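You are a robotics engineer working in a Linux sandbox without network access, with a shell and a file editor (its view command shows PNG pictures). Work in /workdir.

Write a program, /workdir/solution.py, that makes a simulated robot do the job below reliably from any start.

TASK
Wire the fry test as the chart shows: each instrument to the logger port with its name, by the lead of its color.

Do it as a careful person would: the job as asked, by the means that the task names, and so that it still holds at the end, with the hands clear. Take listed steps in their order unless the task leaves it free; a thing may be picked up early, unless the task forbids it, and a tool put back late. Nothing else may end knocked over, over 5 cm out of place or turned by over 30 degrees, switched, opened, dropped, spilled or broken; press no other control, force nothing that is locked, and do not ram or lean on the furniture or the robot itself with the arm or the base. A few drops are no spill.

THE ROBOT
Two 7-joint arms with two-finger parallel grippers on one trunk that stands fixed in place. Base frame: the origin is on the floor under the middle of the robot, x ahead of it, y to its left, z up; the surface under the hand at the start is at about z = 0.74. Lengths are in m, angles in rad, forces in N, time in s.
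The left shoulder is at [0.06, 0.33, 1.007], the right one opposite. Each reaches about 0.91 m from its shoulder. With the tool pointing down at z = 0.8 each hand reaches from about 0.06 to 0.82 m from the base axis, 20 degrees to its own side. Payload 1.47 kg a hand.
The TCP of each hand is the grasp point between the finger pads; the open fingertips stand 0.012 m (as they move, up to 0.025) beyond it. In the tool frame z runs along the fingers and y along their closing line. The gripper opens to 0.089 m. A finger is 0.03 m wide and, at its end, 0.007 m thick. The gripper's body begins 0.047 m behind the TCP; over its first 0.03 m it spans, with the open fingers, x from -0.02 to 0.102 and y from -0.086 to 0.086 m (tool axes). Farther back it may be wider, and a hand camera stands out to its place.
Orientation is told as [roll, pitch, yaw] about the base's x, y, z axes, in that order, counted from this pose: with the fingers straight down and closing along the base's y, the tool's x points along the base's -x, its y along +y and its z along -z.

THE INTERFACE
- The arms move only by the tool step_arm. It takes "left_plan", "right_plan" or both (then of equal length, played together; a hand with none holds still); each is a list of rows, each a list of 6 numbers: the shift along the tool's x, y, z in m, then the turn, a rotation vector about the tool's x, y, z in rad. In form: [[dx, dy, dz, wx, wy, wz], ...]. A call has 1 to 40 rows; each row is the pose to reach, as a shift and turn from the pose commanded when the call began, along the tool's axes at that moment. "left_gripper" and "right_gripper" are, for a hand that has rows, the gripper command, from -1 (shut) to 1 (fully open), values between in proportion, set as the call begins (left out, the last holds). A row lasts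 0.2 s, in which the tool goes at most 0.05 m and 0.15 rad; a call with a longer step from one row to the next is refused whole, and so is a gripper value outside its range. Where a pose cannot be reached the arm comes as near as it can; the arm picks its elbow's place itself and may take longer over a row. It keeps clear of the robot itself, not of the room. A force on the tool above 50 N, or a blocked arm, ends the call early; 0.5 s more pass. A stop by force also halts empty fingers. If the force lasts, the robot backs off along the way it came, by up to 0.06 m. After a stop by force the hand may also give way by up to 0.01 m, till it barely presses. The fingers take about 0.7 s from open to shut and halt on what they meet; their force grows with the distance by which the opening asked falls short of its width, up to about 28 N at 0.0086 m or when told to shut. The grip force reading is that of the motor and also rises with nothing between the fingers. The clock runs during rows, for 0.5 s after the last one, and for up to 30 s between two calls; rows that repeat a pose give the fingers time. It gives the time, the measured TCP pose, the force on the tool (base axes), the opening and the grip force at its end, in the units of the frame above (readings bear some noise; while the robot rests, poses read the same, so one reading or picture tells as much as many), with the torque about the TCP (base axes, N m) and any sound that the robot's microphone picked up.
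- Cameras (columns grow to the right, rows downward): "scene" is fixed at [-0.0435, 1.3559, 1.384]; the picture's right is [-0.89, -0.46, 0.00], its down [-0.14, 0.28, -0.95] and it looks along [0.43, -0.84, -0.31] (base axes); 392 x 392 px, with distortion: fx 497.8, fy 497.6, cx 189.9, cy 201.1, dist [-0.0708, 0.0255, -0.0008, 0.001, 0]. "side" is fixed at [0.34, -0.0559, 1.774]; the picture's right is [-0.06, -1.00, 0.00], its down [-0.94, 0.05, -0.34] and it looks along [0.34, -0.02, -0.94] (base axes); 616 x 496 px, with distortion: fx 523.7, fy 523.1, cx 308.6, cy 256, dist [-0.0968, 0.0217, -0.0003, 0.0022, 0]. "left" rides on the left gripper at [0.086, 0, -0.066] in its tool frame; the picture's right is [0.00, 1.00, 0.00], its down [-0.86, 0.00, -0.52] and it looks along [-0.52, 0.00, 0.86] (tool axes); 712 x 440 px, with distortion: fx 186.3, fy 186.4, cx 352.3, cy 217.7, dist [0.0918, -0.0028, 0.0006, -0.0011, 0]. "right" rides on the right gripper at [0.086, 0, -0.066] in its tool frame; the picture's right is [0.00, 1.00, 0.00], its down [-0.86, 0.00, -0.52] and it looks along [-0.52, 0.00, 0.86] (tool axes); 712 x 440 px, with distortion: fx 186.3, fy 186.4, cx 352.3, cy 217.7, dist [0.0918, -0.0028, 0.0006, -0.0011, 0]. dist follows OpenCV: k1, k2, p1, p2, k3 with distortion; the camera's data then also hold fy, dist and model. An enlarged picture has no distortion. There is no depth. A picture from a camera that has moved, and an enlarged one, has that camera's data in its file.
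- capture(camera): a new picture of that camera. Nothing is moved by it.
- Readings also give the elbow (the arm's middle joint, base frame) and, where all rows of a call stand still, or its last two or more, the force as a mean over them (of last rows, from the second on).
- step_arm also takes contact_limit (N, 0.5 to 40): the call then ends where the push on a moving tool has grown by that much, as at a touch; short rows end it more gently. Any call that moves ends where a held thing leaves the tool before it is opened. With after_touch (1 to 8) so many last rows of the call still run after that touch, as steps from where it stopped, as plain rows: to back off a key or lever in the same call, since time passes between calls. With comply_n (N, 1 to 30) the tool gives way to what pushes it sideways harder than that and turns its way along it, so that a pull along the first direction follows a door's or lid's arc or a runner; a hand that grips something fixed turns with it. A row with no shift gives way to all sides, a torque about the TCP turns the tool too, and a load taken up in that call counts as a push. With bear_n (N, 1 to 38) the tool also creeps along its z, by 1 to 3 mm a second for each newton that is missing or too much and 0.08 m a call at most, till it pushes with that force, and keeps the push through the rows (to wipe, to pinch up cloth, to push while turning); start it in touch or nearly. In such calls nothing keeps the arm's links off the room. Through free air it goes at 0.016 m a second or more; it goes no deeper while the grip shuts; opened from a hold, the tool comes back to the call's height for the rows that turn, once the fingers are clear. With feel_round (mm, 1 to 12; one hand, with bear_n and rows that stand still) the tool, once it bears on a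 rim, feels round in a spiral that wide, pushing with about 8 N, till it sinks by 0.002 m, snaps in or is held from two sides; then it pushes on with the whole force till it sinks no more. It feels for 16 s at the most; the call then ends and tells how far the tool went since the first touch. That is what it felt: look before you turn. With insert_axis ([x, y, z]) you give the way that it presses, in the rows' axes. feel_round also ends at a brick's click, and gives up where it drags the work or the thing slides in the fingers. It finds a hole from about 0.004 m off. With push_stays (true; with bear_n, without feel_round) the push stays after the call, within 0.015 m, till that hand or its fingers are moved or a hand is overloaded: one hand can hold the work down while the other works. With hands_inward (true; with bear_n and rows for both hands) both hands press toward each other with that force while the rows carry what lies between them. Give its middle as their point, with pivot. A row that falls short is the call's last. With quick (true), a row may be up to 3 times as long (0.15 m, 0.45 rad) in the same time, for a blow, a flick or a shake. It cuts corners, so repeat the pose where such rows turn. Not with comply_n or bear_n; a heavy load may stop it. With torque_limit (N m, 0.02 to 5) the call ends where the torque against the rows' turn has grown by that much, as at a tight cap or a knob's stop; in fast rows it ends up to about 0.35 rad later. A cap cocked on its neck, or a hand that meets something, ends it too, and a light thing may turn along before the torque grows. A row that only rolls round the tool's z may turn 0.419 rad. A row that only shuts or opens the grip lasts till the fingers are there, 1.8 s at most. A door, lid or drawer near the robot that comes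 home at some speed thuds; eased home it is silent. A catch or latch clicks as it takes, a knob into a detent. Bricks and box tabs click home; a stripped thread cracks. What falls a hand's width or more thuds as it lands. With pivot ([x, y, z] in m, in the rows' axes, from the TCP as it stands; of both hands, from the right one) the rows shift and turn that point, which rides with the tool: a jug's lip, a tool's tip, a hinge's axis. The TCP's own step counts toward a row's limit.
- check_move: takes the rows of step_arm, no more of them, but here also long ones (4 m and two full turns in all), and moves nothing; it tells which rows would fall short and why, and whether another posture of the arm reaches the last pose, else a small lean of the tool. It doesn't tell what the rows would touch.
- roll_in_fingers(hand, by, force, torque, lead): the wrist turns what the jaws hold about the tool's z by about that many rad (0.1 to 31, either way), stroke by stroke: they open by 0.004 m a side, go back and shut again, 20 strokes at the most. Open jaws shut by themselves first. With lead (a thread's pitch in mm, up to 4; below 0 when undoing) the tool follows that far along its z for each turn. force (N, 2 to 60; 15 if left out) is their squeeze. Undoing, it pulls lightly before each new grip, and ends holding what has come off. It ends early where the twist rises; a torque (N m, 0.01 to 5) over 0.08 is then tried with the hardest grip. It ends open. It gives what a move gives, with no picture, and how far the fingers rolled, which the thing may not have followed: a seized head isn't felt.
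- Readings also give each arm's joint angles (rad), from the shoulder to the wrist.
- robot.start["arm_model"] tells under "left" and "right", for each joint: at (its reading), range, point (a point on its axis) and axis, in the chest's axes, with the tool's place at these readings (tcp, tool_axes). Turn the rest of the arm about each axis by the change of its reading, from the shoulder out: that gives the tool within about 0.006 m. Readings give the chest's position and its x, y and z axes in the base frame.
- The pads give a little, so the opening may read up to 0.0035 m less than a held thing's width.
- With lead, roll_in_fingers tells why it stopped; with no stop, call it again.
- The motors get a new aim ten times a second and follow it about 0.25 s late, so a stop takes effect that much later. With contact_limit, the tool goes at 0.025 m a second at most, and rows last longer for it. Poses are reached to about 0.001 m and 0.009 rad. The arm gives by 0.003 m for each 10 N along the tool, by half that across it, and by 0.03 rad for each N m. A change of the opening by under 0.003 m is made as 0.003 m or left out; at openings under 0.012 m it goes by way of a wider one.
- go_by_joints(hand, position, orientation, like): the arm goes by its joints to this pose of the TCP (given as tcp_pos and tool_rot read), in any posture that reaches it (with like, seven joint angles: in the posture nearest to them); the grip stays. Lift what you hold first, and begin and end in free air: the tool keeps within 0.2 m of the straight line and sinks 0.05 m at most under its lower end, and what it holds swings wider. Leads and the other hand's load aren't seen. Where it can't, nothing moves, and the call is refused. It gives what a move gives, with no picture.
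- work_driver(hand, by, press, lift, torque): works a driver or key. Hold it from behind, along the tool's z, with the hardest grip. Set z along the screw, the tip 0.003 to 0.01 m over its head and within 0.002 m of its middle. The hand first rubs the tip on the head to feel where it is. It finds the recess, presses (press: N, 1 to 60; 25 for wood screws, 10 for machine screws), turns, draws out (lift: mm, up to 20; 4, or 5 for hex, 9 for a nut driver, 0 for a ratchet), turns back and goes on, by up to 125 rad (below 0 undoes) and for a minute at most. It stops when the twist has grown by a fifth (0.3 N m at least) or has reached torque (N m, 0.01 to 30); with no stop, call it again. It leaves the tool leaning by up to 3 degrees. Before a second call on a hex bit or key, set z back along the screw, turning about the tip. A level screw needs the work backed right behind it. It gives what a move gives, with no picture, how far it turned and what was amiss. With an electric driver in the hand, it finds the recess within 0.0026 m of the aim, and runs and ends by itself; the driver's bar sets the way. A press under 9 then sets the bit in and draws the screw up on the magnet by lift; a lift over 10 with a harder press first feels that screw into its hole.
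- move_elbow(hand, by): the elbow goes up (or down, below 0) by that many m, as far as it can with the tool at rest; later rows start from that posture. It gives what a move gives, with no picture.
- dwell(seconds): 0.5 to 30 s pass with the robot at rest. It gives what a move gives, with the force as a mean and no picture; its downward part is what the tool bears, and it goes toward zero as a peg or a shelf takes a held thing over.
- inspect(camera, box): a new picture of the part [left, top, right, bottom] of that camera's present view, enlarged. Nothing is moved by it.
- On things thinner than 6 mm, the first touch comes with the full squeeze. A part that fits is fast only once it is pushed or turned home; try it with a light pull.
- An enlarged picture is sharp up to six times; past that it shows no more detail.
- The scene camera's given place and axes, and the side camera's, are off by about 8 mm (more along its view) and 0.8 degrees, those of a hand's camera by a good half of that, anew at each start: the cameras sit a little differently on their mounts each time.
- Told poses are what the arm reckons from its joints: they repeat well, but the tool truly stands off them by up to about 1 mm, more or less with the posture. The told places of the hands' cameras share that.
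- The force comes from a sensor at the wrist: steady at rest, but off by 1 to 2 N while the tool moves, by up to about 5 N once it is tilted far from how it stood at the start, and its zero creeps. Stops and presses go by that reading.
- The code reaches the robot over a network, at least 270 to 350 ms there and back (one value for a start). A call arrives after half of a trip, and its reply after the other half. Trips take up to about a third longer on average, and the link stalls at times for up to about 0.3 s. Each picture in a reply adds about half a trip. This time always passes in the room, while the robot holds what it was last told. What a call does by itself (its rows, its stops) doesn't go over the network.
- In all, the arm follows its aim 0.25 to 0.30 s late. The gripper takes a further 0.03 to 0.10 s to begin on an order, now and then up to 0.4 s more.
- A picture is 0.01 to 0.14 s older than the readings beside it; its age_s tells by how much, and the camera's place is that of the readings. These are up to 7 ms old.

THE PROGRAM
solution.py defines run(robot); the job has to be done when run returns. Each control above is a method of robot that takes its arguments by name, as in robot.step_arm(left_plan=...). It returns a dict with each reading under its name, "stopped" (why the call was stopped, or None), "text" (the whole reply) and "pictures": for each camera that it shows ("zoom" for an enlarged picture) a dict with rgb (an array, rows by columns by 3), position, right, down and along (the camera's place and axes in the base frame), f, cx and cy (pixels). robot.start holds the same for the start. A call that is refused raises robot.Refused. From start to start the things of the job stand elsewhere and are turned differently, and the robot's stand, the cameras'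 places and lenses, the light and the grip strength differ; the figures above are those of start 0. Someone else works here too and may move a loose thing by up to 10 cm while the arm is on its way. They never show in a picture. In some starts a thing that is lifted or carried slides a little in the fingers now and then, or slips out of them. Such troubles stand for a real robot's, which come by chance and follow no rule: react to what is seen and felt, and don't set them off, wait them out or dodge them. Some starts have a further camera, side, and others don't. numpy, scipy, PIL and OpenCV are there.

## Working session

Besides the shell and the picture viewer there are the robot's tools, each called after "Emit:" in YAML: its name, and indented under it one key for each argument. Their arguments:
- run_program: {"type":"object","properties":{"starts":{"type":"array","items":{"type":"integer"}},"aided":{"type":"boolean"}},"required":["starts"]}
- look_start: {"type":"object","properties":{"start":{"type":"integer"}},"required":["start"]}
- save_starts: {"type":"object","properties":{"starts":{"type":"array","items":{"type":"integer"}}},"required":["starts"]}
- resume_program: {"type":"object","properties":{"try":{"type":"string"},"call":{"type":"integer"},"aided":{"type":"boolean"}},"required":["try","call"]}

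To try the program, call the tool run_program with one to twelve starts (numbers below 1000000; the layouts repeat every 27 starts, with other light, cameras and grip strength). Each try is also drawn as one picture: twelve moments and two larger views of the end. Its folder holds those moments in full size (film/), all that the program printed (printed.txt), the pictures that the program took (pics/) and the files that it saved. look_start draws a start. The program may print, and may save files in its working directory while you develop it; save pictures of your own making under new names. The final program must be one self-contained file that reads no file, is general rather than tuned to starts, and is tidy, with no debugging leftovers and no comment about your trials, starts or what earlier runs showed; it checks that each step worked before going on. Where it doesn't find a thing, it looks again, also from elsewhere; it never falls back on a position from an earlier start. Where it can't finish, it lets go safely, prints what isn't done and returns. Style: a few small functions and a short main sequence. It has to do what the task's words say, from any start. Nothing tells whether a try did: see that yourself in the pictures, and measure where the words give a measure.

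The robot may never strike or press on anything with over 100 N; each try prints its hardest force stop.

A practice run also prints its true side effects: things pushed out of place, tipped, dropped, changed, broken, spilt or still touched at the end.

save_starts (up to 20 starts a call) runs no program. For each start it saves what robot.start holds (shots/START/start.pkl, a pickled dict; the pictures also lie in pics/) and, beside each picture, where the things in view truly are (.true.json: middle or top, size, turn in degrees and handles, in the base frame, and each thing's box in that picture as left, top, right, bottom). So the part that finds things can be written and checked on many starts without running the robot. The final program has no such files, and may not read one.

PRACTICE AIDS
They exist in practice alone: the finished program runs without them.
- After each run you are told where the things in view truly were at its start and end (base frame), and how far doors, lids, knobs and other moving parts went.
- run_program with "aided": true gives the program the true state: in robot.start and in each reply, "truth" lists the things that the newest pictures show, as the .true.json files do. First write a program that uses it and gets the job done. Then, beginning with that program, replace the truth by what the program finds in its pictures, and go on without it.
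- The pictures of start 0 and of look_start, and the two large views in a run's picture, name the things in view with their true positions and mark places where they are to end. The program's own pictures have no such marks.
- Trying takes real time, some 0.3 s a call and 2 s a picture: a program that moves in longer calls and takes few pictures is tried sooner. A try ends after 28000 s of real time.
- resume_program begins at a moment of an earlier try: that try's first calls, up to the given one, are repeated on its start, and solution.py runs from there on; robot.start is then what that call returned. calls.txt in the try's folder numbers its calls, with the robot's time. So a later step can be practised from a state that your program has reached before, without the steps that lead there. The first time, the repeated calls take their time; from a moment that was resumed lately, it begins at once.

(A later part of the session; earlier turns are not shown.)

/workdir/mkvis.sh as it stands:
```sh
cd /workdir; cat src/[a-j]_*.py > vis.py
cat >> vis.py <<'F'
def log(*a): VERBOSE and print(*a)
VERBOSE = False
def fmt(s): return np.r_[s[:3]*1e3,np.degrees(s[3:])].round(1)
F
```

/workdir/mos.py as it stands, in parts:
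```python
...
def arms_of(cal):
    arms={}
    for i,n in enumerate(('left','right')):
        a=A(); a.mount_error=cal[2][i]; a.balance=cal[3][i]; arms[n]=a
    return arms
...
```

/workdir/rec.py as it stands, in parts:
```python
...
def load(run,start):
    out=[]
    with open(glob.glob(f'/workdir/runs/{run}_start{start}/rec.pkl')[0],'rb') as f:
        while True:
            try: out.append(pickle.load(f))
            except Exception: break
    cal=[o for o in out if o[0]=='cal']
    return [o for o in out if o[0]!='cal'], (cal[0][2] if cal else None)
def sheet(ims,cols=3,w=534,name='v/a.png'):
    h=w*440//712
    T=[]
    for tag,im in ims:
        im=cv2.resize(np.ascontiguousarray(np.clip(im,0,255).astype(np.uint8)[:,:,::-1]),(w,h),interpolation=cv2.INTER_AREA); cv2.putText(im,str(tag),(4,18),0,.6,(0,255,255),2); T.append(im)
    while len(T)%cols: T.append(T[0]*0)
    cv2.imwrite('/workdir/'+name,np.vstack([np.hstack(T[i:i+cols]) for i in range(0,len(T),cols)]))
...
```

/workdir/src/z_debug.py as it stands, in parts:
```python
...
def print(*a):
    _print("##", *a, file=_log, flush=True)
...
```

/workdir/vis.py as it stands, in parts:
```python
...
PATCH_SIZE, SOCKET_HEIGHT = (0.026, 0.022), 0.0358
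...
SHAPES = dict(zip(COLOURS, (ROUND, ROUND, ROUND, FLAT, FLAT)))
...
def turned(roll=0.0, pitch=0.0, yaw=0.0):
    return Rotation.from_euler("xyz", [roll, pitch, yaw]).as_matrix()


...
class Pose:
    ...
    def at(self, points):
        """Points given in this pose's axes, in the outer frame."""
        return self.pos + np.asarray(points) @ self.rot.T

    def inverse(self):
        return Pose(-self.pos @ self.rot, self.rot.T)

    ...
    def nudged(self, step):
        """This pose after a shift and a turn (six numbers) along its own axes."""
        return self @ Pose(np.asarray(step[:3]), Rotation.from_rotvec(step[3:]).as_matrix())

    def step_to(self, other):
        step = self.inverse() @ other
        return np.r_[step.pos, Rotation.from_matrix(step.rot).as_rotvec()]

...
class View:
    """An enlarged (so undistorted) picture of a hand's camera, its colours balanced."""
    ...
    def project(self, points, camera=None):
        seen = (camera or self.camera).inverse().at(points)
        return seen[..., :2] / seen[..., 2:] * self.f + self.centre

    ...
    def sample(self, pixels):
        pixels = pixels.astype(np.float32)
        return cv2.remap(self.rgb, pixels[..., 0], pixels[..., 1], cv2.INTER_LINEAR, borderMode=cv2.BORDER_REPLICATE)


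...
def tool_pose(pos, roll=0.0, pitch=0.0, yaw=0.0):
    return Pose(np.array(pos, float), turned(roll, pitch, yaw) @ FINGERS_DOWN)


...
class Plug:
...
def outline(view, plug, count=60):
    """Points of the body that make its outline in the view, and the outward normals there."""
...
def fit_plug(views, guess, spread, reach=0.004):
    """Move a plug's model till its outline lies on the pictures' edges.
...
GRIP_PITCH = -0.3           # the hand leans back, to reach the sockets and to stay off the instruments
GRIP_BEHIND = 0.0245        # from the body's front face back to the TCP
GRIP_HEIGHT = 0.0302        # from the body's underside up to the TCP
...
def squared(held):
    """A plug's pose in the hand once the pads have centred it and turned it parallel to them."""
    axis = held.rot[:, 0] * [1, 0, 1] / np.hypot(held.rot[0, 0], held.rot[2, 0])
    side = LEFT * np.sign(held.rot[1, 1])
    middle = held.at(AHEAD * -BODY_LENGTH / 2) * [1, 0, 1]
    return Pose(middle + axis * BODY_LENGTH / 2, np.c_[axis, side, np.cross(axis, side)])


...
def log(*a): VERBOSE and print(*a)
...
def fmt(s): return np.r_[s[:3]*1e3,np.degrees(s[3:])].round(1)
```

```bash
cd /workdir && cat > t_push.py <<'E'
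import re,sys,glob,numpy as np
np.set_printoptions(precision=1,suppress=True,linewidth=200)
nums=lambda x:list(map(float,re.findall(r'-?[\d.]+(?:e-?\d+)?',x)))
def pushes(f):
    out=[];last=None
    for l in open(f):
        if l.startswith('-- DO'): name=l.split()[2]; arm=l.split()[-1]; sx=nums(re.findall(r'\[(.*?)\]',l)[1])
        if l.startswith('-- in hand'): ih=nums(l[11:])
        if l.startswith('-- hole'): out.append(dict(c=name,arm=arm,ih=ih,p=[],s=sx,ok=False))
        if l[0].isdigit() and 'step_arm' in l: last=l
        if l.startswith('-- push'):
            a,b=[nums(x) for x in re.findall(r'\[(.*?)\]',l)]
            pos,rot=[nums(x) for x in re.findall(r'\[.*?\]',last)[:2]]
            out[-1]['p'].append(a+b+[np.degrees(r) for r in rot]+[(sx[0]-pos[0])*1e3]); out[-1]['ok']|='True' in l
    return out
if __name__=='__main__':
    R=[]
    for f in sorted(glob.glob(f'runs/{sys.argv[1]}_start*/log.txt')):
        for q in pushes(f):
            if q['ok'] and (q['c'] in('white','blue'))==(len(sys.argv)>2):
                p=np.array(q['p']); R.append((-p[:,3].min(),f.split('start')[1][:-8],q['c'][0],q['arm'][0],round(q['s'][1],2),np.array(q['ih'][:5]),p[0,1:3],p[min(3,len(p)-1),1:3],p[-4:,9],-p[-4:,3]))
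    for r in sorted(R,key=lambda r:r[0])[::int(sys.argv[3]) if len(sys.argv)>3 else 1]: print(*r[1:])
E
python3 t_push.py 010 | sed 's/  */ /g; s/\[ /[/g'
```

```text
12 r l 0.06 [1. -0.9 0.6 -0.9 0.4] [0.3 0.6] [0.4 0.5] [33.3 31.4 30.3 26.9] [3.1 6.1 8.7 8.5]
11 r l 0.28 [0.5 -0.6 -0. -0.6 0.1] [0.4 -0. ] [0.3 -0.1] [30.6 29.2 26.2 24.5] [4.7 7.7 9. 9.8]
12 g r 0.02 [0.1 0.1 0.3 0.7 2.1] [-0.1 0.3] [0.3 0.5] [30.9 29.6 26.5 24.9] [5.2 9. 10. 10.5]
10 g r -0.14 [0.5 -0.3 0.1 2.7 -2.6] [-0.4 -0.4] [-0.2 -0.8] [30. 28.3 26.3 23.5] [3.5 7.7 10.6 10.5]
11 r l 0.16 [0.5 -0.5 -0. -1.6 -0.2] [0.5 0.2] [0.5 -0.1] [30.7 29.2 27. 24. ] [4.2 8. 9. 10.9]
8 g r -0.05 [0.8 0.2 -0.2 -0.1 -0.2] [0.5 1. ] [0.5 0.6] [31. 29.2 28.2 24.2] [3.4 8.2 11.4 9.3]
11 g l 0.12 [0.6 -0.6 -0.5 -1.7 6.2] [0.4 0.1] [0. 0.1] [32.8 31.4 30.4 27.1] [3.8 8.3 11.5 10.7]
18 y l 0.1 [0.9 0.2 -0.2 -0.2 -0.7] [0.6 0.5] [0.2 0.5] [30.7 29.6 28.5 24.2] [4.3 8.3 12.3 9.7]
11 y l 0.2 [0.4 -0.6 0.4 -1.2 0.9] [-0.1 0.2] [0.4 -0.2] [30.2 29.1 27.8 24.6] [4. 7.7 12.4 11.5]
12 g r -0.15 [-0.2 -0.1 -0.3 -1.6 -0.2] [0.2 0.3] [0.5 0.1] [30. 28.6 27.6 23.9] [5. 9.4 13.4 11. ]
16 g r -0.03 [1.7 0.7 -0. 0.8 -1.3] [-0.4 0.8] [-0. 0.4] [29. 27.6 26.7 23.9] [5.7 9.2 13.2 14.1]
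16 y l 0.05 [1.7 1. -0.9 -0.4 4.1] [0.1 0.6] [0.4 -0.3] [30.9 29.1 28.5 25.9] [4.8 9.1 13.8 14.3]
13 y l 0.05 [1.8 -0. -0.4 -1.2 1.8] [1. 0.4] [0.3 -0. ] [29.5 27.7 27.3 25.1] [5.6 9.2 14.3 15.1]
12 r l 0.19 [1.1 -1.3 0.2 -0.8 -0.9] [0.1 0.8] [-0. 0.5] [30.1 29. 26.5 24.1] [9.2 14.1 14.7 16. ]
13 r l 0.01 [1.2 -0. -0.4 -0.7 -1.4] [0.2 0.6] [0.2 0.4] [30. 28.5 26.4 24. ] [8.3 13.1 13.9 16. ]
12 y l 0.1 [1.2 -1.1 -0.9 -0.4 -1. ] [0. 0.5] [-0. 0.1] [29.4 27.7 25.8 23.6] [7.6 11.2 13.4 16.1]
10 g r 0.02 [0.8 -0.5 -0. 0.4 -1.2] [-0.6 -0.7] [-0.4 -0.8] [27.9 26.7 24.8 24. ] [7.4 10.6 13.6 16.3]
8 r l 0.16 [2. 0.1 -0.9 -0.6 -1.7] [0.7 0.3] [0.2 -0.5] [29.5 28.5 27.2 24.9] [7.6 10.2 16.4 15.8]
13 r l 0.13 [0.9 -0.3 -0.3 -0.3 -1.5] [0.3 0.3] [-0. 0.2] [29.7 28. 26.7 23.5] [8.8 14.2 16.4 16.5]
18 g r -0.14 [1.4 0.4 -0.6 0.5 1.4] [-0.1 0.5] [0.3 0.1] [30.4 29.6 28.3 25.1] [8. 12.3 17.7 15.5]
13 g r -0.03 [0.3 -1.4 0.2 -1.3 -4.6] [-0.1 0.2] [-0.2 0.5] [28.9 27.9 26.4 23.6] [10.9 14.6 18.2 17. ]
16 g r -0.19 [1.3 0.8 0.4 0.9 -0.5] [-0.3 0.2] [-0. 0.2] [29.9 28.7 27.6 24.3] [7.4 13.5 18.6 16.3]
8 y l 0.37 [1. -0.2 -0.8 0.7 4.6] [-0.2 0.6] [0. 0.5] [31. 30.2 29. 26.5] [7.8 13.6 18.9 17.8]
11 y l 0.37 [0.4 -0.5 0.1 -0.8 0. ] [0.1 0.1] [-0.1 0.1] [30.1 29.1 28. 24.3] [10.9 16.5 20.1 16.7]
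18 r l 0.06 [2.1 0.3 -1.1 -0.5 1.9] [0.3 0.1] [0.2 0. ] [28.6 27.6 27.4 24.4] [15.5 19.9 24.4 23.5]
18 r l 0.19 [1.8 0.5 -0.5 -1.2 -1.8] [0.5 0.1] [0.3 -0. ] [28.5 26.9 25.5 24.5] [12.2 15.8 18.5 24.6]
10 y l 0.1 [1.1 1.3 -0.1 0.6 2.5] [-0.2 0.7] [-0. 0.2] [28.2 27.7 27.5 23.4] [14.9 19.2 25.5 22.8]
18 y l 0.27 [1.1 0.1 0. 0.7 -1.2] [0.1 0.2] [-0.2 0. ] [27.4 26.1 24. 23.6] [11.8 16.7 18.7 25.5]
8 g l 0.12 [1.9 -0. -0.6 -1.2 -1.1] [0.8 0.2] [0.5 0.2] [28.2 27. 25. 24.5] [12.5 16.5 17.6 25.8]
13 y l 0.22 [1.4 0.1 -0.4 0.9 3.6] [0.6 0.3] [0.1 0.2] [28.3 26.4 26.2 24.3] [16.8 19. 24.2 26.1]
9 r l 0.18 [2.4 -0.4 -1. -0.2 -0.8] [0.7 0.7] [0.2 -0.3] [28.2 27.7 27.5 24. ] [17. 24.4 28. 25.4]
9 g r -0.15 [0.6 0.1 0.2 -0.1 -0.7] [0.2 0.1] [0.3 0. ] [26. 25.8 25.5 21.6] [16.4 21.5 28.5 24.1]
10 r l 0.06 [1.6 1.3 -0.9 -0.7 -1. ] [0.3 -0.2] [0.3 -0.4] [25.6 25.4 25.1 22.6] [19. 26. 29.4 29.6]
9 g r 0.02 [1.4 0. -0.7 0.3 -1.1] [0.1 0.5] [0.6 0.1] [26.3 26.1 25.9 22.4] [21.3 26.2 29.9 30. ]
12 y l 0.27 [1.9 -1.2 -0.8 -0.8 -0.7] [-0.3 -0. ] [-0.4 -0.4] [27.4 26.4 26.1 23.2] [18.6 24.3 30.4 27.8]
9 y l 0.1 [1.2 -0.4 -0.5 -1.1 -0.9] [0.2 0.5] [0.1 0.2] [25.1 25. 24.6 22.6] [18.3 25.4 30.8 30.6]
10 y l 0.27 [1.6 1.1 -0.6 -0.5 2.2] [0.2 0.4] [0.4 -0.2] [27.9 25.5 25.2 24. ] [22. 24.2 28.4 32.4]
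8 y l 0.2 [2.1 0.1 0.1 0.2 -2.6] [0.7 0.9] [0.3 0.6] [26.7 26.2 25.9 23. ] [21.5 28. 32.9 31.3]
16 r l 0.01 [2.3 0.8 -0.4 -0.5 -1.6] [0.5 0.9] [0.3 -0.2] [25.9 25.6 25.2 21.4] [21.5 29. 33.2 27.6]
10 r l 0.19 [2.2 1.3 -0.9 -0.7 -1.6] [0.5 0.3] [0.3 -0.5] [26.6 26.7 26.3 21.8] [22.1 27. 33.3 28. ]
9 y l 0.27 [1.2 -0.4 -0.8 -1. 2.2] [0.4 0.4] [-0. -0.7] [27.7 27.4 27.1 23.2] [23.3 30.1 33.9 31.4]
13 g r -0.2 [0.7 -0.9 -0.3 0.1 -1.1] [-0.6 0.2] [-0.4 -0.3] [24.4 24.2 24. 21.9] [22.1 26.2 31.2 34. ]
16 y l 0.22 [2.7 0.9 -1.1 -1.3 3. ] [0.9 1.1] [0.3 0.1] [29.1 29. 28.5 23.5] [22.2 28.1 34. 26.8]
16 r l 0.14 [1.9 1. -0.7 -0.8 -1.7] [0.8 0.8] [0.7 -0.3] [26.9 26.7 26.5 20.9] [23.8 27.9 34.1 26.5]
11 g r -0.05 [1.6 0.1 -1.4 0.6 -0.6] [0.2 0.4] [0.4 -1. ] [25.1 24.9 24.2 21.9] [25.7 29.7 34.8 34.6]
8 r l 0.28 [2.3 0. -1.1 -1.2 3.6] [0.6 1.1] [0.2 -0.1] [29.4 29.1 28.6 24.3] [24.5 29.1 35. 30.5]
18 g r 0.02 [1.8 0.2 -0. 0.8 -1.1] [-0.6 0.7] [0.1 0.3] [26. 25.8 25.1 20.6] [26.5 31.5 35.5 29.2]
9 r l 0.06 [1.4 -0.8 0.1 -0.2 -1.2] [0.2 0.8] [-0.3 0. ] [26.9 26.8 26.1 21.5] [28.5 32.8 36.9 31.6]
```

```bash
cd /workdir && sh mkvis.sh && cat > t_inh.py <<'E'
# collects, for each successful plug-in, the pictures and the poses; truth = seated pose in the hand after unloading
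import vis,sys,re,pickle,glob
from vis import *
from rec import load
from mos import arms_of
nums=lambda x:list(map(float,re.findall(r'-?[\d.]+(?:e-?\d+)?',x)))
def cases(run,s):
    o,cal=load(run,s); arms=arms_of(cal); n=0; out=[]
    pose=lambda i,a: tool_pose(o[i][2][a+'_tcp_pos'],*o[i][2][a+'_tool_rot'])
    for l in open(f'runs/{run}_start{s}/log.txt'):
        if l[0].isdigit(): n=int(l.split()[0])
        if l.startswith('-- DO'):
            w=l.split(); c=dict(start=s,colour=w[2],arm=w[-1],twist=float(w[-2]),mid=np.array(nums(re.findall(r'\[(.*?)\]',l)[0])),goal=np.array(nums(re.findall(r'\[(.*?)\]',l)[1])),looks=[],hands=[],F=0,n=n,top=np.median(cal[1][:,2])-SOCKET_HEIGHT)
        if l.startswith('-- look'): c['looks'].append(View(o[n][2]['pictures']['zoom'],arms[c['arm']]))
        if l.startswith('-- down'): c['grip']=pose(n+1,c['arm'])
        if l.startswith('-- in hand'): c['hands'].append((View(o[n][2]['pictures']['zoom'],arms[c['arm']]),pose(n-1,c['arm'])))
        if l.startswith('-- push'):
            c['F']=max(c['F'],-nums(re.findall(r'\[(.*?)\]',l)[1])[0])
            if 'True' in l: c['end']=pose(n+1,c['arm']); c['endF']=o[n+1][2][c['arm']+'_contact_force']; out.append(c)
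    return out
if __name__=='__main__':
    C=[c for d in sorted(glob.glob(f'runs/{sys.argv[1]}_start*')) for c in cases(sys.argv[1],d.split('start')[1])]
    pickle.dump(C,open(f'v/cases{sys.argv[1]}.pkl','wb')); print(len(C))
E
python3 t_inh.py 010 && cat > t_inh2.py <<'E'
from vis import *
import pickle
from mos import A
from rec import sheet
C=pickle.load(open('v/cases010.pkl','rb')); ims=[]
for c in [c for c in C if (c['start'],c['colour']) in (('16','yellow'),('16','red'),('11','red'),('8','yellow'),('12','green'))][:9]:
    view,tool=c['hands'][0]
    held=tool_pose([-GRIP_BEHIND,0,GRIP_HEIGHT-SHAPES[c['colour']].height/2],pitch=GRIP_PITCH).inverse()
    g=Plug(c['colour'],tool@held,held=True); s=fit_plug([view],g,[0.0015,0.003,0.004,0.1,0.1,0.02],0.004)
    im=np.clip(view.rgb,0,255).astype(np.uint8); im=cv2.resize(im,None,fx=2,fy=2,interpolation=cv2.INTER_CUBIC)
    for pl,col in ((g,(0,255,255)),(s,(255,0,255))):
        for p in view.project(pl.pose.at(outline(view,pl,120)[0])): cv2.circle(im,tuple(int(v) for v in p*2+.5),2,col,-1)
    m=(view.project(g.middle)*2).astype(int); im=im[max(0,m[1]-230):,m[0]-356:m[0]+356][:440]
    ims.append((f"{c['start']} F{c['F']:.0f} {fmt(g.pose.step_to(s.pose))[[0,2,4]]}",im))
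sheet(ims,cols=3,w=480)
E
python3 t_inh2.py
```

```text
80
```

View /workdir/v/a.png

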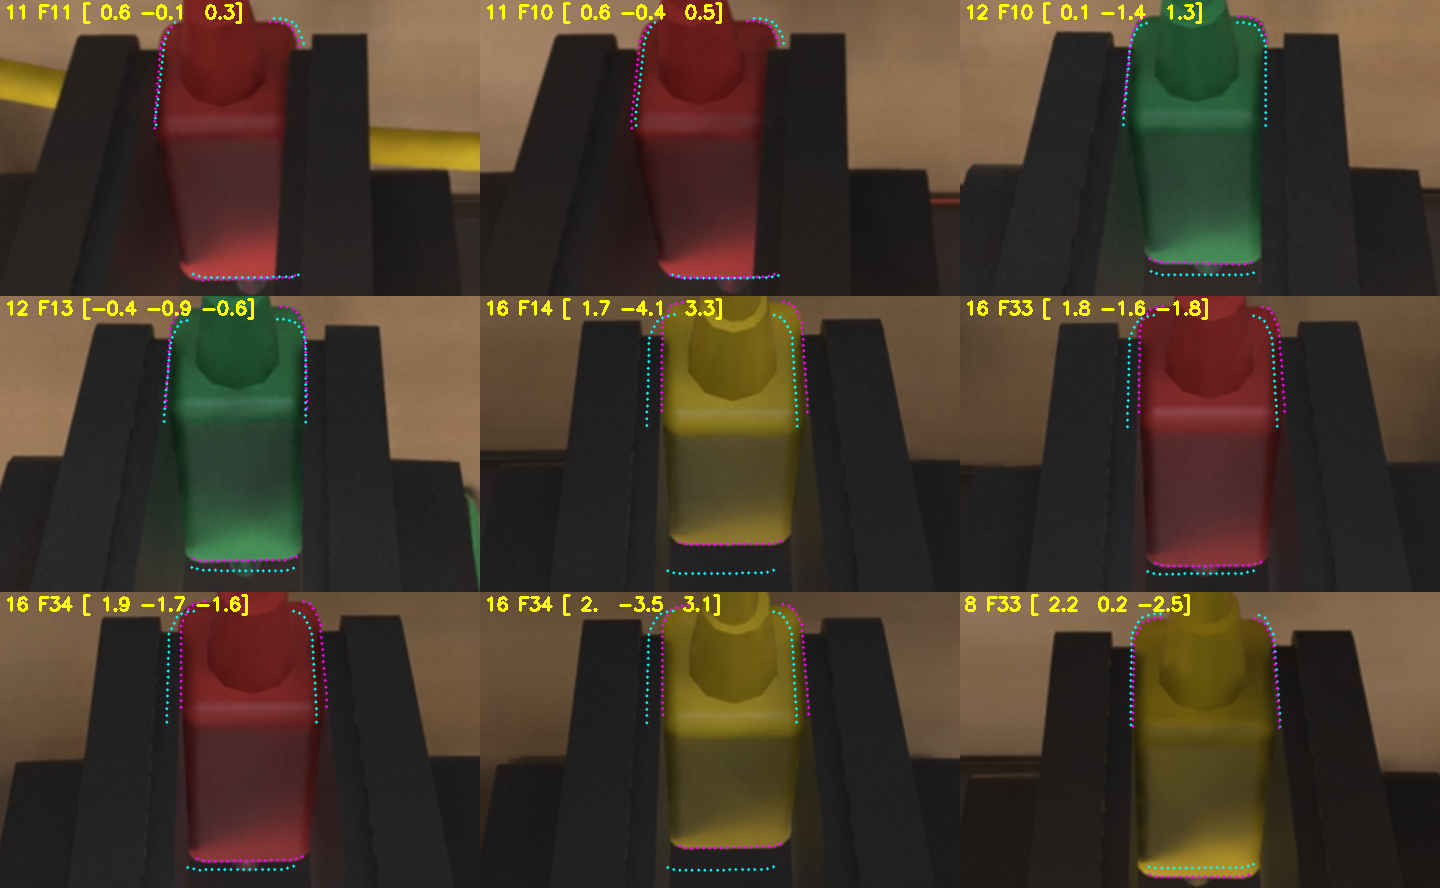

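```bash
cd /workdir && cat > t_inh3.py <<'E'
from vis import *
import pickle,sys
from mos import A
np.set_printoptions(precision=1,suppress=True,linewidth=200)
C=pickle.load(open('v/cases010.pkl','rb')); R=[]
for c in C:
    if len(c['hands'])>1: continue
    view,tool=c['hands'][0]; col=c['colour']
    g0=c['grip']@tool_pose([-GRIP_BEHIND,0,GRIP_HEIGHT-SHAPES[col].height/2],pitch=GRIP_PITCH).inverse()
    p=Plug(col,Pose(np.r_[g0.pos[:2],c['top']+SHAPES[col].height/2],turned(yaw=g0.yaw)))
    p=fit_plug(c['looks'],p,[0.01,0.01,0.005,0.12,0.08,0.3],0.004)
    flat=fit_plug(c['looks'],Plug(col,Pose(np.r_[g0.pos[:2],c['top']+SHAPES[col].height/2],turned(yaw=g0.yaw))),[0.01,0.01,0.0003,0.12,0.02,0.3],0.004)
    held=squared(c['grip'].inverse()@p.pose)
    g=Plug(col,tool@held,held=True)
    hole=Pose(c['goal'],np.eye(3)); truth=tool@c['end'].inverse()@hole
    loose=fit_plug([view],g,[0.0015,0.003,0.004,0.1,0.1,0.02],0.004); tight=fit_plug([view],g,[0.0003,0.003,0.004,0.1,0.1,0.02],0.004)
    R.append((col in('white','blue'),c['F'],c['start']+col[0]+c['arm'][0],fmt(flat.pose.step_to(p.pose))[[0,2,4]],fmt(truth.step_to(g.pose))[[0,2,4]],fmt(truth.step_to(loose.pose))[[0,1,2,4]],fmt(truth.step_to(tight.pose))[[0,2,4]],np.array(c['endF'])))
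for r in sorted(R,key=lambda r:r[:2])[::2]: print(round(r[1]),*r[2:])
E
python3 t_inh3.py | sed 's/  */ /g; s/\[ /[/g'
```

```text
9 12rl [0. -0. -0.3] [-2.5 0.1 -0.2] [-1.4 0.6 0.7 0.4] [-2.4 1.1 1.6] [-1. -0.2 -0.9]
10 12gr [0.2 0.1 -2.1] [-0.8 0.5 -0.5] [-0.7 0.1 0.8 1.1] [-0.8 0.9 1.2] [-1.1 0.5 -0.6]
11 11rl [0.1 -0. -0.3] [0.9 -0.1 0.8] [1.3 0.5 -0.2 0.6] [0.9 0. 0.9] [-3.8 -0.3 0. ]
12 11gl [0.4 0.2 -5.5] [-0.4 0.7 -5.4] [0.2 0.1 0.3 0.6] [-0.5 0.5 1.2] [-0.8 -1.1 -0.1]
12 11yl [0.2 -0.1 -1.6] [-0.3 -0.4 -1. ] [0.2 0.4 -0.2 0.4] [-0.3 0. 0.8] [-1.1 -0.5 -1. ]
14 16gr [-0. -0. -0.1] [-0.2 0.3 2.2] [1.6 -0. 0.1 0.8] [-0.1 0.9 2.1] [-1.2 0.4 -0.8]
15 13yl [0.4 0.1 -3.4] [-0.8 0.2 -1.3] [0.9 0.4 -0.2 0.6] [-0.7 0.5 1.6] [-1.4 -2. -0.9]
16 13rl [-0.3 0.2 0.7] [-0.2 0.8 2.2] [0.9 0. 0.4 0.8] [-0.2 0.9 1.6] [-3.1 0.4 0.2]
16 10gr [0.2 -0.2 -0.1] [-0.5 -0.7 1.7] [0.2 -0.4 -0.7 0.7] [-0.4 -0.5 1. ] [-1.2 0.4 0.1]
16 13rl [-0.1 0.1 0.4] [-0.3 0.7 2.6] [0.7 -0.1 0.3 1.1] [-0.2 0.7 1.7] [-0.6 -1.5 -0.7]
18 13gr [0. -0.1 -0.1] [0.2 -0.3 -1.2] [0.4 -0.2 -0. -1. ] [0.2 0.1 -0.9] [-0.8 0.2 0.1]
19 8yl [0.3 0.2 -3.9] [-0.7 0.7 -2. ] [0.4 0.1 0.2 1.1] [-0.7 0.5 1.7] [-1. 0.9 -0.5]
24 18rl [0.2 0.2 -2.8] [0.1 0.1 -0.2] [2.2 0.3 -0.9 1.4] [0.1 -0.1 2.7] [-1.7 -2.4 -0.3]
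26 10yl [0.5 -0.1 -3.5] [1.1 -0.5 -0.2] [2.1 -0. -0.5 1.4] [1.1 -0.1 2.1] [-0.5 0.2 0.2]
26 8gl [0.1 -0. -0.3] [-1.4 0.4 2. ] [0.5 0.4 -0.2 0.9] [-1.3 0.5 2.3] [-1.1 0. -3.2]
28 9rl [-0.1 -0. 1.5] [-0.2 -0. 2. ] [2.2 0.2 -1.1 1. ] [-0.1 -0.1 2.6] [-0.9 -0.3 -3.1]
30 10rl [0.2 -0.1 -0.8] [1. -0.5 3.1] [2.5 0.3 -1.4 2.1] [1. -0.7 3.5] [-1.4 -0.7 -0.8]
30 12yl [0.1 0. -1. ] [0. -0.2 2.1] [1.8 -0.3 -1.1 1.6] [0.2 -0.3 2.9] [-3.5 -1.7 -1.3]
32 10yl [0.4 -0. -3.6] [0.6 -0.8 0.2] [2.1 -0.1 -1.2 1.8] [0.7 -0.6 2.8] [-1. -0.4 0.2]
33 16rl [0.1 -0.1 -0.6] [1. -0.8 3.5] [3.2 0.3 -1.3 1.6] [1. -0.3 3.4] [-2.2 -0.4 -1.2]
34 9yl [0.5 -0. -3.9] [1.3 -0.7 0.1] [2.5 0. -1.4 1.8] [1.4 -1. 2.6] [-0.5 0.4 -2.8]
34 16yl [0. -0. -0.1] [0.3 -0.4 3.8] [1.5 0.6 -0.5 3.2] [0.4 -0.1 4. ] [-2.1 -0.4 -0.4]
35 11gr [0.1 -0.1 -0.7] [1.4 -0.3 2.6] [3. 0.5 -1.7 2. ] [1.5 -1. 2.9] [-2.8 -0.4 -1.7]
36 18gr [0.1 -0.1 -0.3] [2.2 -0.8 3.1] [3.9 0.2 -0.9 2. ] [2.3 -0.3 2.9] [-1.6 0.1 -0.6]
9 10wr [0.4 -0.2 -0.9] [-0.3 -0.2 2. ] [-0.6 -0.1 0.5 0.8] [-0.3 0.3 0.6] [-0.2 -0.4 0. ]
11 9br [0.2 -0.1 -0.3] [0.2 0.3 2.2] [0.6 -0. 1.1 0.7] [0.3 1.3 0.9] [0.8 1.6 -0.4]
11 9wr [-0.2 0.1 0.3] [-0.7 0.9 2.9] [-0.5 0.2 0.9 0.6] [-0.7 1. 0.7] [1.5 0.6 0.2]
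12 16br [-0.1 0.1 0.1] [-0.1 0.4 1.2] [0.4 -0. -0. 0.5] [-0. 0.2 0.8] [-0.4 -0.4 -0.9]
14 8wr [-0.1 0.1 0.2] [0.5 0.9 1.6] [1.4 0.7 0.7 0.8] [0.6 1. 1.3] [-0.3 0.2 -0.4]
15 11br [0.1 -0. -0.1] [1.1 0.2 2.1] [1.7 0.5 0.1 1. ] [1.2 0.4 1.4] [1.5 0.5 -1.7]
16 8br [-0.1 0.1 0.2] [0.7 0.4 2.1] [1.9 0.6 0.1 0.8] [0.7 0.6 1.5] [1.4 -0.9 -1.3]
16 12br [-0.1 0.1 0.2] [-0.1 0.9 2.3] [0.1 0.1 0.4 1.2] [-0.1 0.5 1.3] [-0.8 0.3 -0.6]
17 13wr [-0. 0. 0.] [-0.4 1.1 1.8] [0.9 0.1 0.3 0.7] [-0.3 0.9 1.5] [-1.5 0.5 -0.4]
18 10br [0.2 -0.1 -0.5] [0.4 -0.1 2.2] [0.4 -0.5 0.4 1. ] [0.4 0.4 1. ] [-0.4 -0.2 0.2]
18 18br [-0. 0. 0.1] [-0.2 0.8 1.4] [-0.7 -0.4 1.2 1.2] [-0.2 1. 0.9] [-1.3 0.3 -0.8]
19 10br [0.1 -0.1 -0.1] [-0.1 -0.4 1.2] [-0.2 -0.2 -0.3 0.9] [-0.1 -0.4 0.9] [-0.5 0.6 0. ]
20 18br [-0.1 0.1 0.1] [0.7 0.7 2. ] [0.7 0.1 0.6 1.4] [0.7 0.6 1.4] [-1.5 -0.9 -0.2]
21 13br [-0.6 0.5 0.7] [0. 0.4 2. ] [0.9 0.2 0.3 1.4] [0.1 0.7 1.9] [-0.7 -0.1 0. ]
23 11wr [0. -0. -0.] [-0.2 0.7 3. ] [-0.2 0.8 1.3 1.1] [-0.1 1.3 1.1] [-1. 0. -0.6]
25 18wr [-0.5 0.2 2.3] [-1.8 -0.5 1.6] [-1.6 -0.1 0.1 1.3] [-1.7 0.1 1.2] [-1.8 -0.4 -1.4]
```

```bash
cd /workdir && cat > t_tq.py <<'E'
from vis import *
from rec import load
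import re,sys,glob
np.set_printoptions(precision=2,suppress=True,linewidth=200)
nums=lambda x:list(map(float,re.findall(r'-?[\d.]+(?:e-?\d+)?',x)))
R=[]
for d in sorted(glob.glob(f'runs/{sys.argv[1]}_start*')):
    s=d.split('start')[1]; o,cal=load(sys.argv[1],s); n=0
    for l in open(d+'/log.txt'):
        if l[0].isdigit(): n=int(l.split()[0])
        if l.startswith('-- DO'): w=l.split(); col,a=w[2],w[-1]; goal=np.array(nums(re.findall(r'\[(.*?)\]',l)[1]))
        if l.startswith('-- hole'): P=[]
        if l.startswith('-- push'):
            g=lambda i:(np.array(o[i][2][a+'_contact_force']),np.array(o[i][2][a+'_wrist_torque']),np.array(o[i][2][a+'_tcp_pos']))
            if not P: F0,T0,_=g(n-1)
            F,T,p=g(n); F=F-F0; T=T-T0; mid=goal+[.004,0,0]
            P.append(np.r_[F,T+np.cross(p-mid,F)])
            if 'True' in l: R.append((col in('white','blue'),-np.array(P)[:,0].min(),s+col[0]+a[0],np.array(P)))
for r in sorted(R,key=lambda r:r[:2])[::4]:
    P=r[3]; print(r[2],'Fx',-P[-5:,0].round(0),'Fz',P[-5:,2].round(0),'My',P[-5:,4],'Mz',P[-3:,5])
E
python3 t_tq.py 010 | sed 's/  */ /g; s/\[ /[/g'
```

```text
12rl Fx [3. 3. 6. 9. 8.] Fz [0. 1. 2. 2. 2.] My [-0.04 -0.02 0.03 0.02 0.01] Mz [-0. 0. 0.01]
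11rl Fx [3. 4. 8. 9. 11.] Fz [-0. -1. 2. 1. 2.] My [-0.03 -0.01 -0. -0.01 -0.04] Mz [0.01 0.03 -0.02]
11yl Fx [4. 4. 8. 12. 12.] Fz [-0. -0. 1. 3. 2.] My [0.01 0.04 0.01 0.03 0.01] Mz [0.02 0.02 0.03]
13yl Fx [3. 6. 9. 14. 15.] Fz [-1. 1. 2. 3. 3.] My [0.02 0.03 0.01 -0.07 -0.14] Mz [0.02 0.02 -0. ]
10gr Fx [4. 7. 11. 14. 16.] Fz [0. 2. 2. 3. 3.] My [-0.01 0.01 -0.08 -0.09 -0.18] Mz [0.02 0.02 0.02]
13gr Fx [7. 11. 15. 18. 17.] Fz [2. 3. 4. 5. 3.] My [0.02 0.01 0.01 0.05 0.06] Mz [-0.02 0.01 0.01]
18rl Fx [9. 16. 20. 24. 24.] Fz [2. 4. 4. 5. 4.] My [-0.05 -0.16 -0.24 -0.31 -0.19] Mz [-0. -0.01 -0.08]
8gl Fx [8. 12. 16. 18. 26.] Fz [1. 3. 4. 1. 4.] My [-0.01 0.01 -0.05 -0.24 -0.38] Mz [-0.02 0.01 0.01]
10rl Fx [15. 19. 26. 29. 30.] Fz [3. 4. 6. 6. 4.] My [-0.11 -0.23 -0.23 -0.18 -0.2 ] Mz [-0.04 -0.05 -0.14]
10yl Fx [16. 22. 24. 28. 32.] Fz [4. 5. 5. 5. 5.] My [0.03 -0.14 -0.21 -0.23 -0.22] Mz [-0.07 -0.07 -0.04]
9yl Fx [16. 23. 30. 34. 31.] Fz [3. 6. 7. 6. 3.] My [0.04 -0.12 -0.14 -0.15 -0.31] Mz [0.03 0. -0.04]
11gr Fx [18. 26. 30. 35. 35.] Fz [3. 4. 4. 5. 4.] My [-0.11 -0.37 -0.37 -0.32 -0.32] Mz [-0.03 -0.06 -0.06]
10wr Fx [4. 7. 9. 9.] Fz [2. 4. 4. 2.] My [0.06 0.04 0.02 -0. ] Mz [0.02 0.01 0.01]
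9wr Fx [5. 8. 8. 11.] Fz [2. 3. 3. 3.] My [-0.05 -0.04 -0. -0.05] Mz [0.01 0. 0.04]
8wr Fx [3. 8. 10. 14. 10.] Fz [1. 4. 3. 4. 2.] My [-0.01 0.02 0.03 -0. 0.01] Mz [0. 0.01 -0.01]
8br Fx [4. 7. 12. 16. 12.] Fz [-1. 1. 3. 4. 2.] My [0.02 0.02 0.02 -0.01 -0.01] Mz [0. 0.02 0.01]
13wr Fx [4. 10. 13. 17. 13.] Fz [1. 3. 4. 4. 2.] My [-0. -0.01 -0. -0.05 -0.03] Mz [0.01 0.01 0.02]
18br Fx [7. 10. 14. 18. 18.] Fz [2. 3. 5. 5. 3.] My [-0.08 -0.07 -0.01 -0.09 -0.23] Mz [-0.01 0. -0.06]
18br Fx [9. 13. 17. 20. 18.] Fz [3. 3. 4. 5. 2.] My [0.07 0.13 0.08 0.06 -0.04] Mz [0.01 0.02 -0. ]
11wr Fx [11. 12. 18. 23. 20.] Fz [4. 4. 6. 7. 3.] My [-0.02 -0.08 0. -0.01 -0.15] Mz [0.01 -0.02 -0.04]
```

```bash
cd /workdir && cat > t_tab.py <<'E'
from vis import *
import pickle
from mos import A,arms_of
from rec import sheet,load
C=pickle.load(open('v/cases010.pkl','rb')); ims=[]
def draw(view,pls,tag):
    im=np.clip(view.rgb,0,255).astype(np.uint8); im=cv2.resize(im,None,fx=2,fy=2,interpolation=cv2.INTER_CUBIC)
    for pl,col in zip(pls,((0,255,255),(255,0,255))):
        for p in view.project(pl.pose.at(outline(view,pl,90)[0])): cv2.circle(im,tuple(int(v) for v in p*2+.5),1,col,-1)
    m=(view.project(pls[0].middle)*2).astype(int); im=im[max(0,m[1]-200):,m[0]-300:m[0]+300][:371]
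    ims.append((tag,im))
o,cal=load('010',9); arms=arms_of(cal)
V=[View(o[i][2]['pictures']['zoom'],arms['right']) for i in (236,238)]
p=Plug('white',Pose(np.array([.6222,-.3747,.7462]),turned(yaw=np.radians(-25))).nudged([.015,0,0,0,0,0]))
p=fit_plug(V[:1],p,[0.01,0.01,0.002,0.12,0.08,0.3],0.008); p=fit_plug(V,p,[0.01,0.01,0.005,0.12,0.08,0.3],0.004)
print(p.middle,np.degrees(Rotation.from_matrix(p.pose.rot).as_euler('xyz')),p.match)
for v in V: draw(v,[p],'9 white')
for c in [c for c in C if (c['start'],c['colour']) in (('10','yellow'),)][:1]:
    g0=c['grip']@tool_pose([-GRIP_BEHIND,0,GRIP_HEIGHT-.0065],pitch=GRIP_PITCH).inverse()
    p0=Plug('yellow',Pose(np.r_[g0.pos[:2],c['top']+.0065],turned(yaw=g0.yaw)))
    p=fit_plug(c['looks'],p0,[0.01,0.01,0.005,0.12,0.08,0.3],0.004); f=fit_plug(c['looks'],p0,[0.01,0.01,0.0003,0.12,0.002,0.3],0.004)
    print(p.match,f.match)
    for v in c['looks']: draw(v,[p,f],'10 yellow')
sheet(ims,cols=2,w=600)
E
python3 t_tab.py
```

```text
[ 0.62460842 -0.37345502  0.74728893] [  3.3145294   -1.7528616  -25.50334876] 0.5833333333333334
0.9811320754716981 1.0
```

View /workdir/v/a.png

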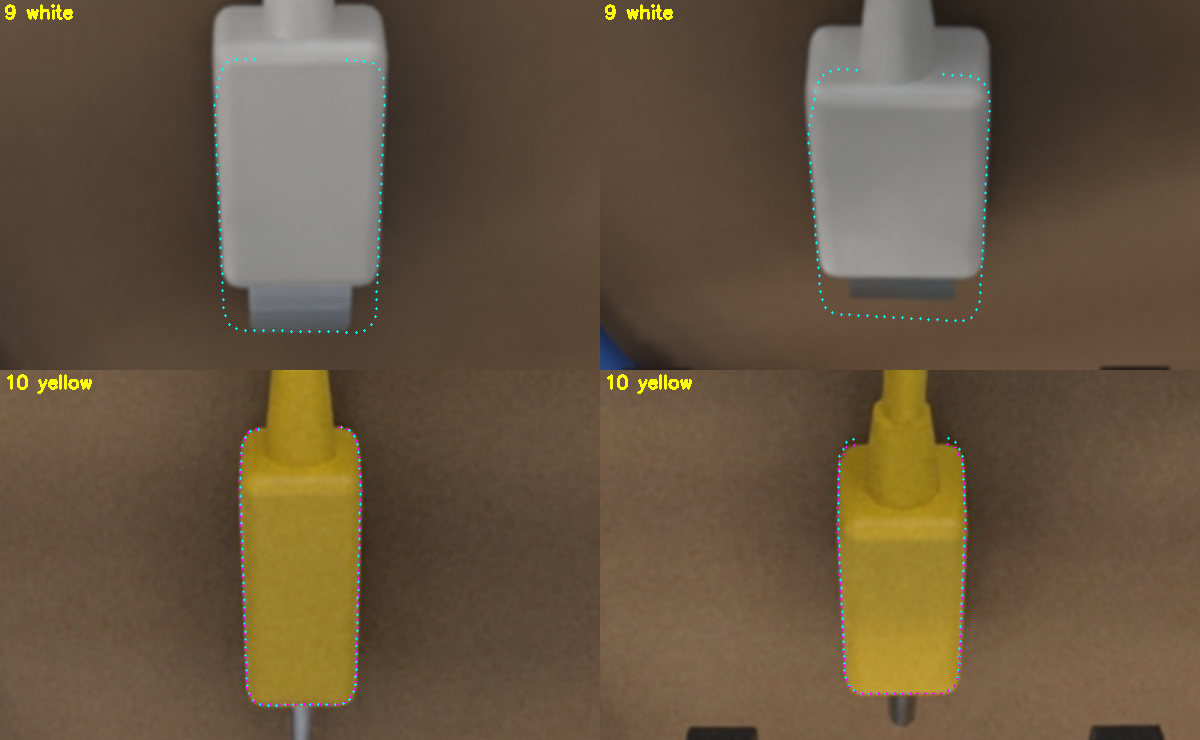

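```bash
cd /workdir && cat > mos.py <<'E'
from vis import *
from rec import load
import sys,re
class A: pass
def arms_of(cal):
    arms={}
    for i,n in enumerate(('left','right')):
        a=A(); a.mount_error=cal[2][i]; a.balance=cal[3][i]; arms[n]=a
    return arms
def surveys(o):
    i=0; out=[]
    while i<len(o)-3:
        if all(o[i+k][0]=='inspect' for k in range(4)) and o[i][1]['camera']!=o[i+3][1]['camera']: out.append(i); i+=4
        else: i+=1
    return out
def mosaic(views,res=.0015,yr=(.52,-.52),xr=(.75,.45)):
    xs=np.arange(xr[0],xr[1],-res); ys=np.arange(yr[0],yr[1],-res)
    P=np.stack([*np.meshgrid(xs,ys,indexing='ij'),np.full((len(xs),len(ys)),.746)],-1)
    out=np.zeros(P.shape,np.float32); best=np.full(P.shape[:2],9.)
    for v in views:
        px=v.project(P); h,w=v.rgb.shape[:2]
        d=np.linalg.norm(P-v.camera.pos,axis=-1)
        ok=(px[...,0]>1)&(px[...,0]<w-2)&(px[...,1]>1)&(px[...,1]<h-2)&(d<best)
        out[ok]=v.sample(px)[ok]; best[ok]=d[ok]
    return out
if __name__=='__main__':
    # mos.py run side(L/R/A) start:a-b ...
    T=[]; side=sys.argv[2]
    for spec in sys.argv[3:]:
        s,rng=spec.split(':'); a,b=map(int,(rng.split('-')*2)[:2])
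        o,cal=load(sys.argv[1],s); arms=arms_of(cal); y0=np.sort(cal[1][:,1])[5]
        does={};n=0
        for l in open(f'runs/{sys.argv[1]}_start{s}/log.txt'):
            if l[0].isdigit(): n=int(l.split()[0])
            if l.startswith('-- DO'): does[n]=l.split()[2][0]+('p' if 'park' in l else '')
        for k,i in list(enumerate(surveys(o)[2:]))[a:b+1]:
            yr=dict(L=(y0+.45,y0-.07),R=(y0+.06,y0-.46),A=(y0+.48,y0-.56))[side]
            m=np.clip(mosaic([View(o[i+j][2]['pictures']['zoom'],arms[o[i+j][1]['camera']]) for j in range(4)],yr=yr),0,255).astype(np.uint8)[:,:,::-1].copy()
            nxt=[v for n,v in does.items() if i<n<i+14]
            cv2.putText(m,f"{s}.{k} @{i} {nxt[0] if nxt else ''}",(4,m.shape[0]-6),0,.5,(0,255,255),1); m[:,-1]=0; T.append(m)
    c=2 if side=='A' else 4
    while len(T)%c: T.append(T[0]*0)
    cv2.imwrite('v/a.png',np.vstack([np.hstack(T[i:i+c]) for i in range(0,len(T),c)]))
E
python3 mos.py 010 R 12:0-7 18:2-9 9:0-3
```

```text
(no output)
```

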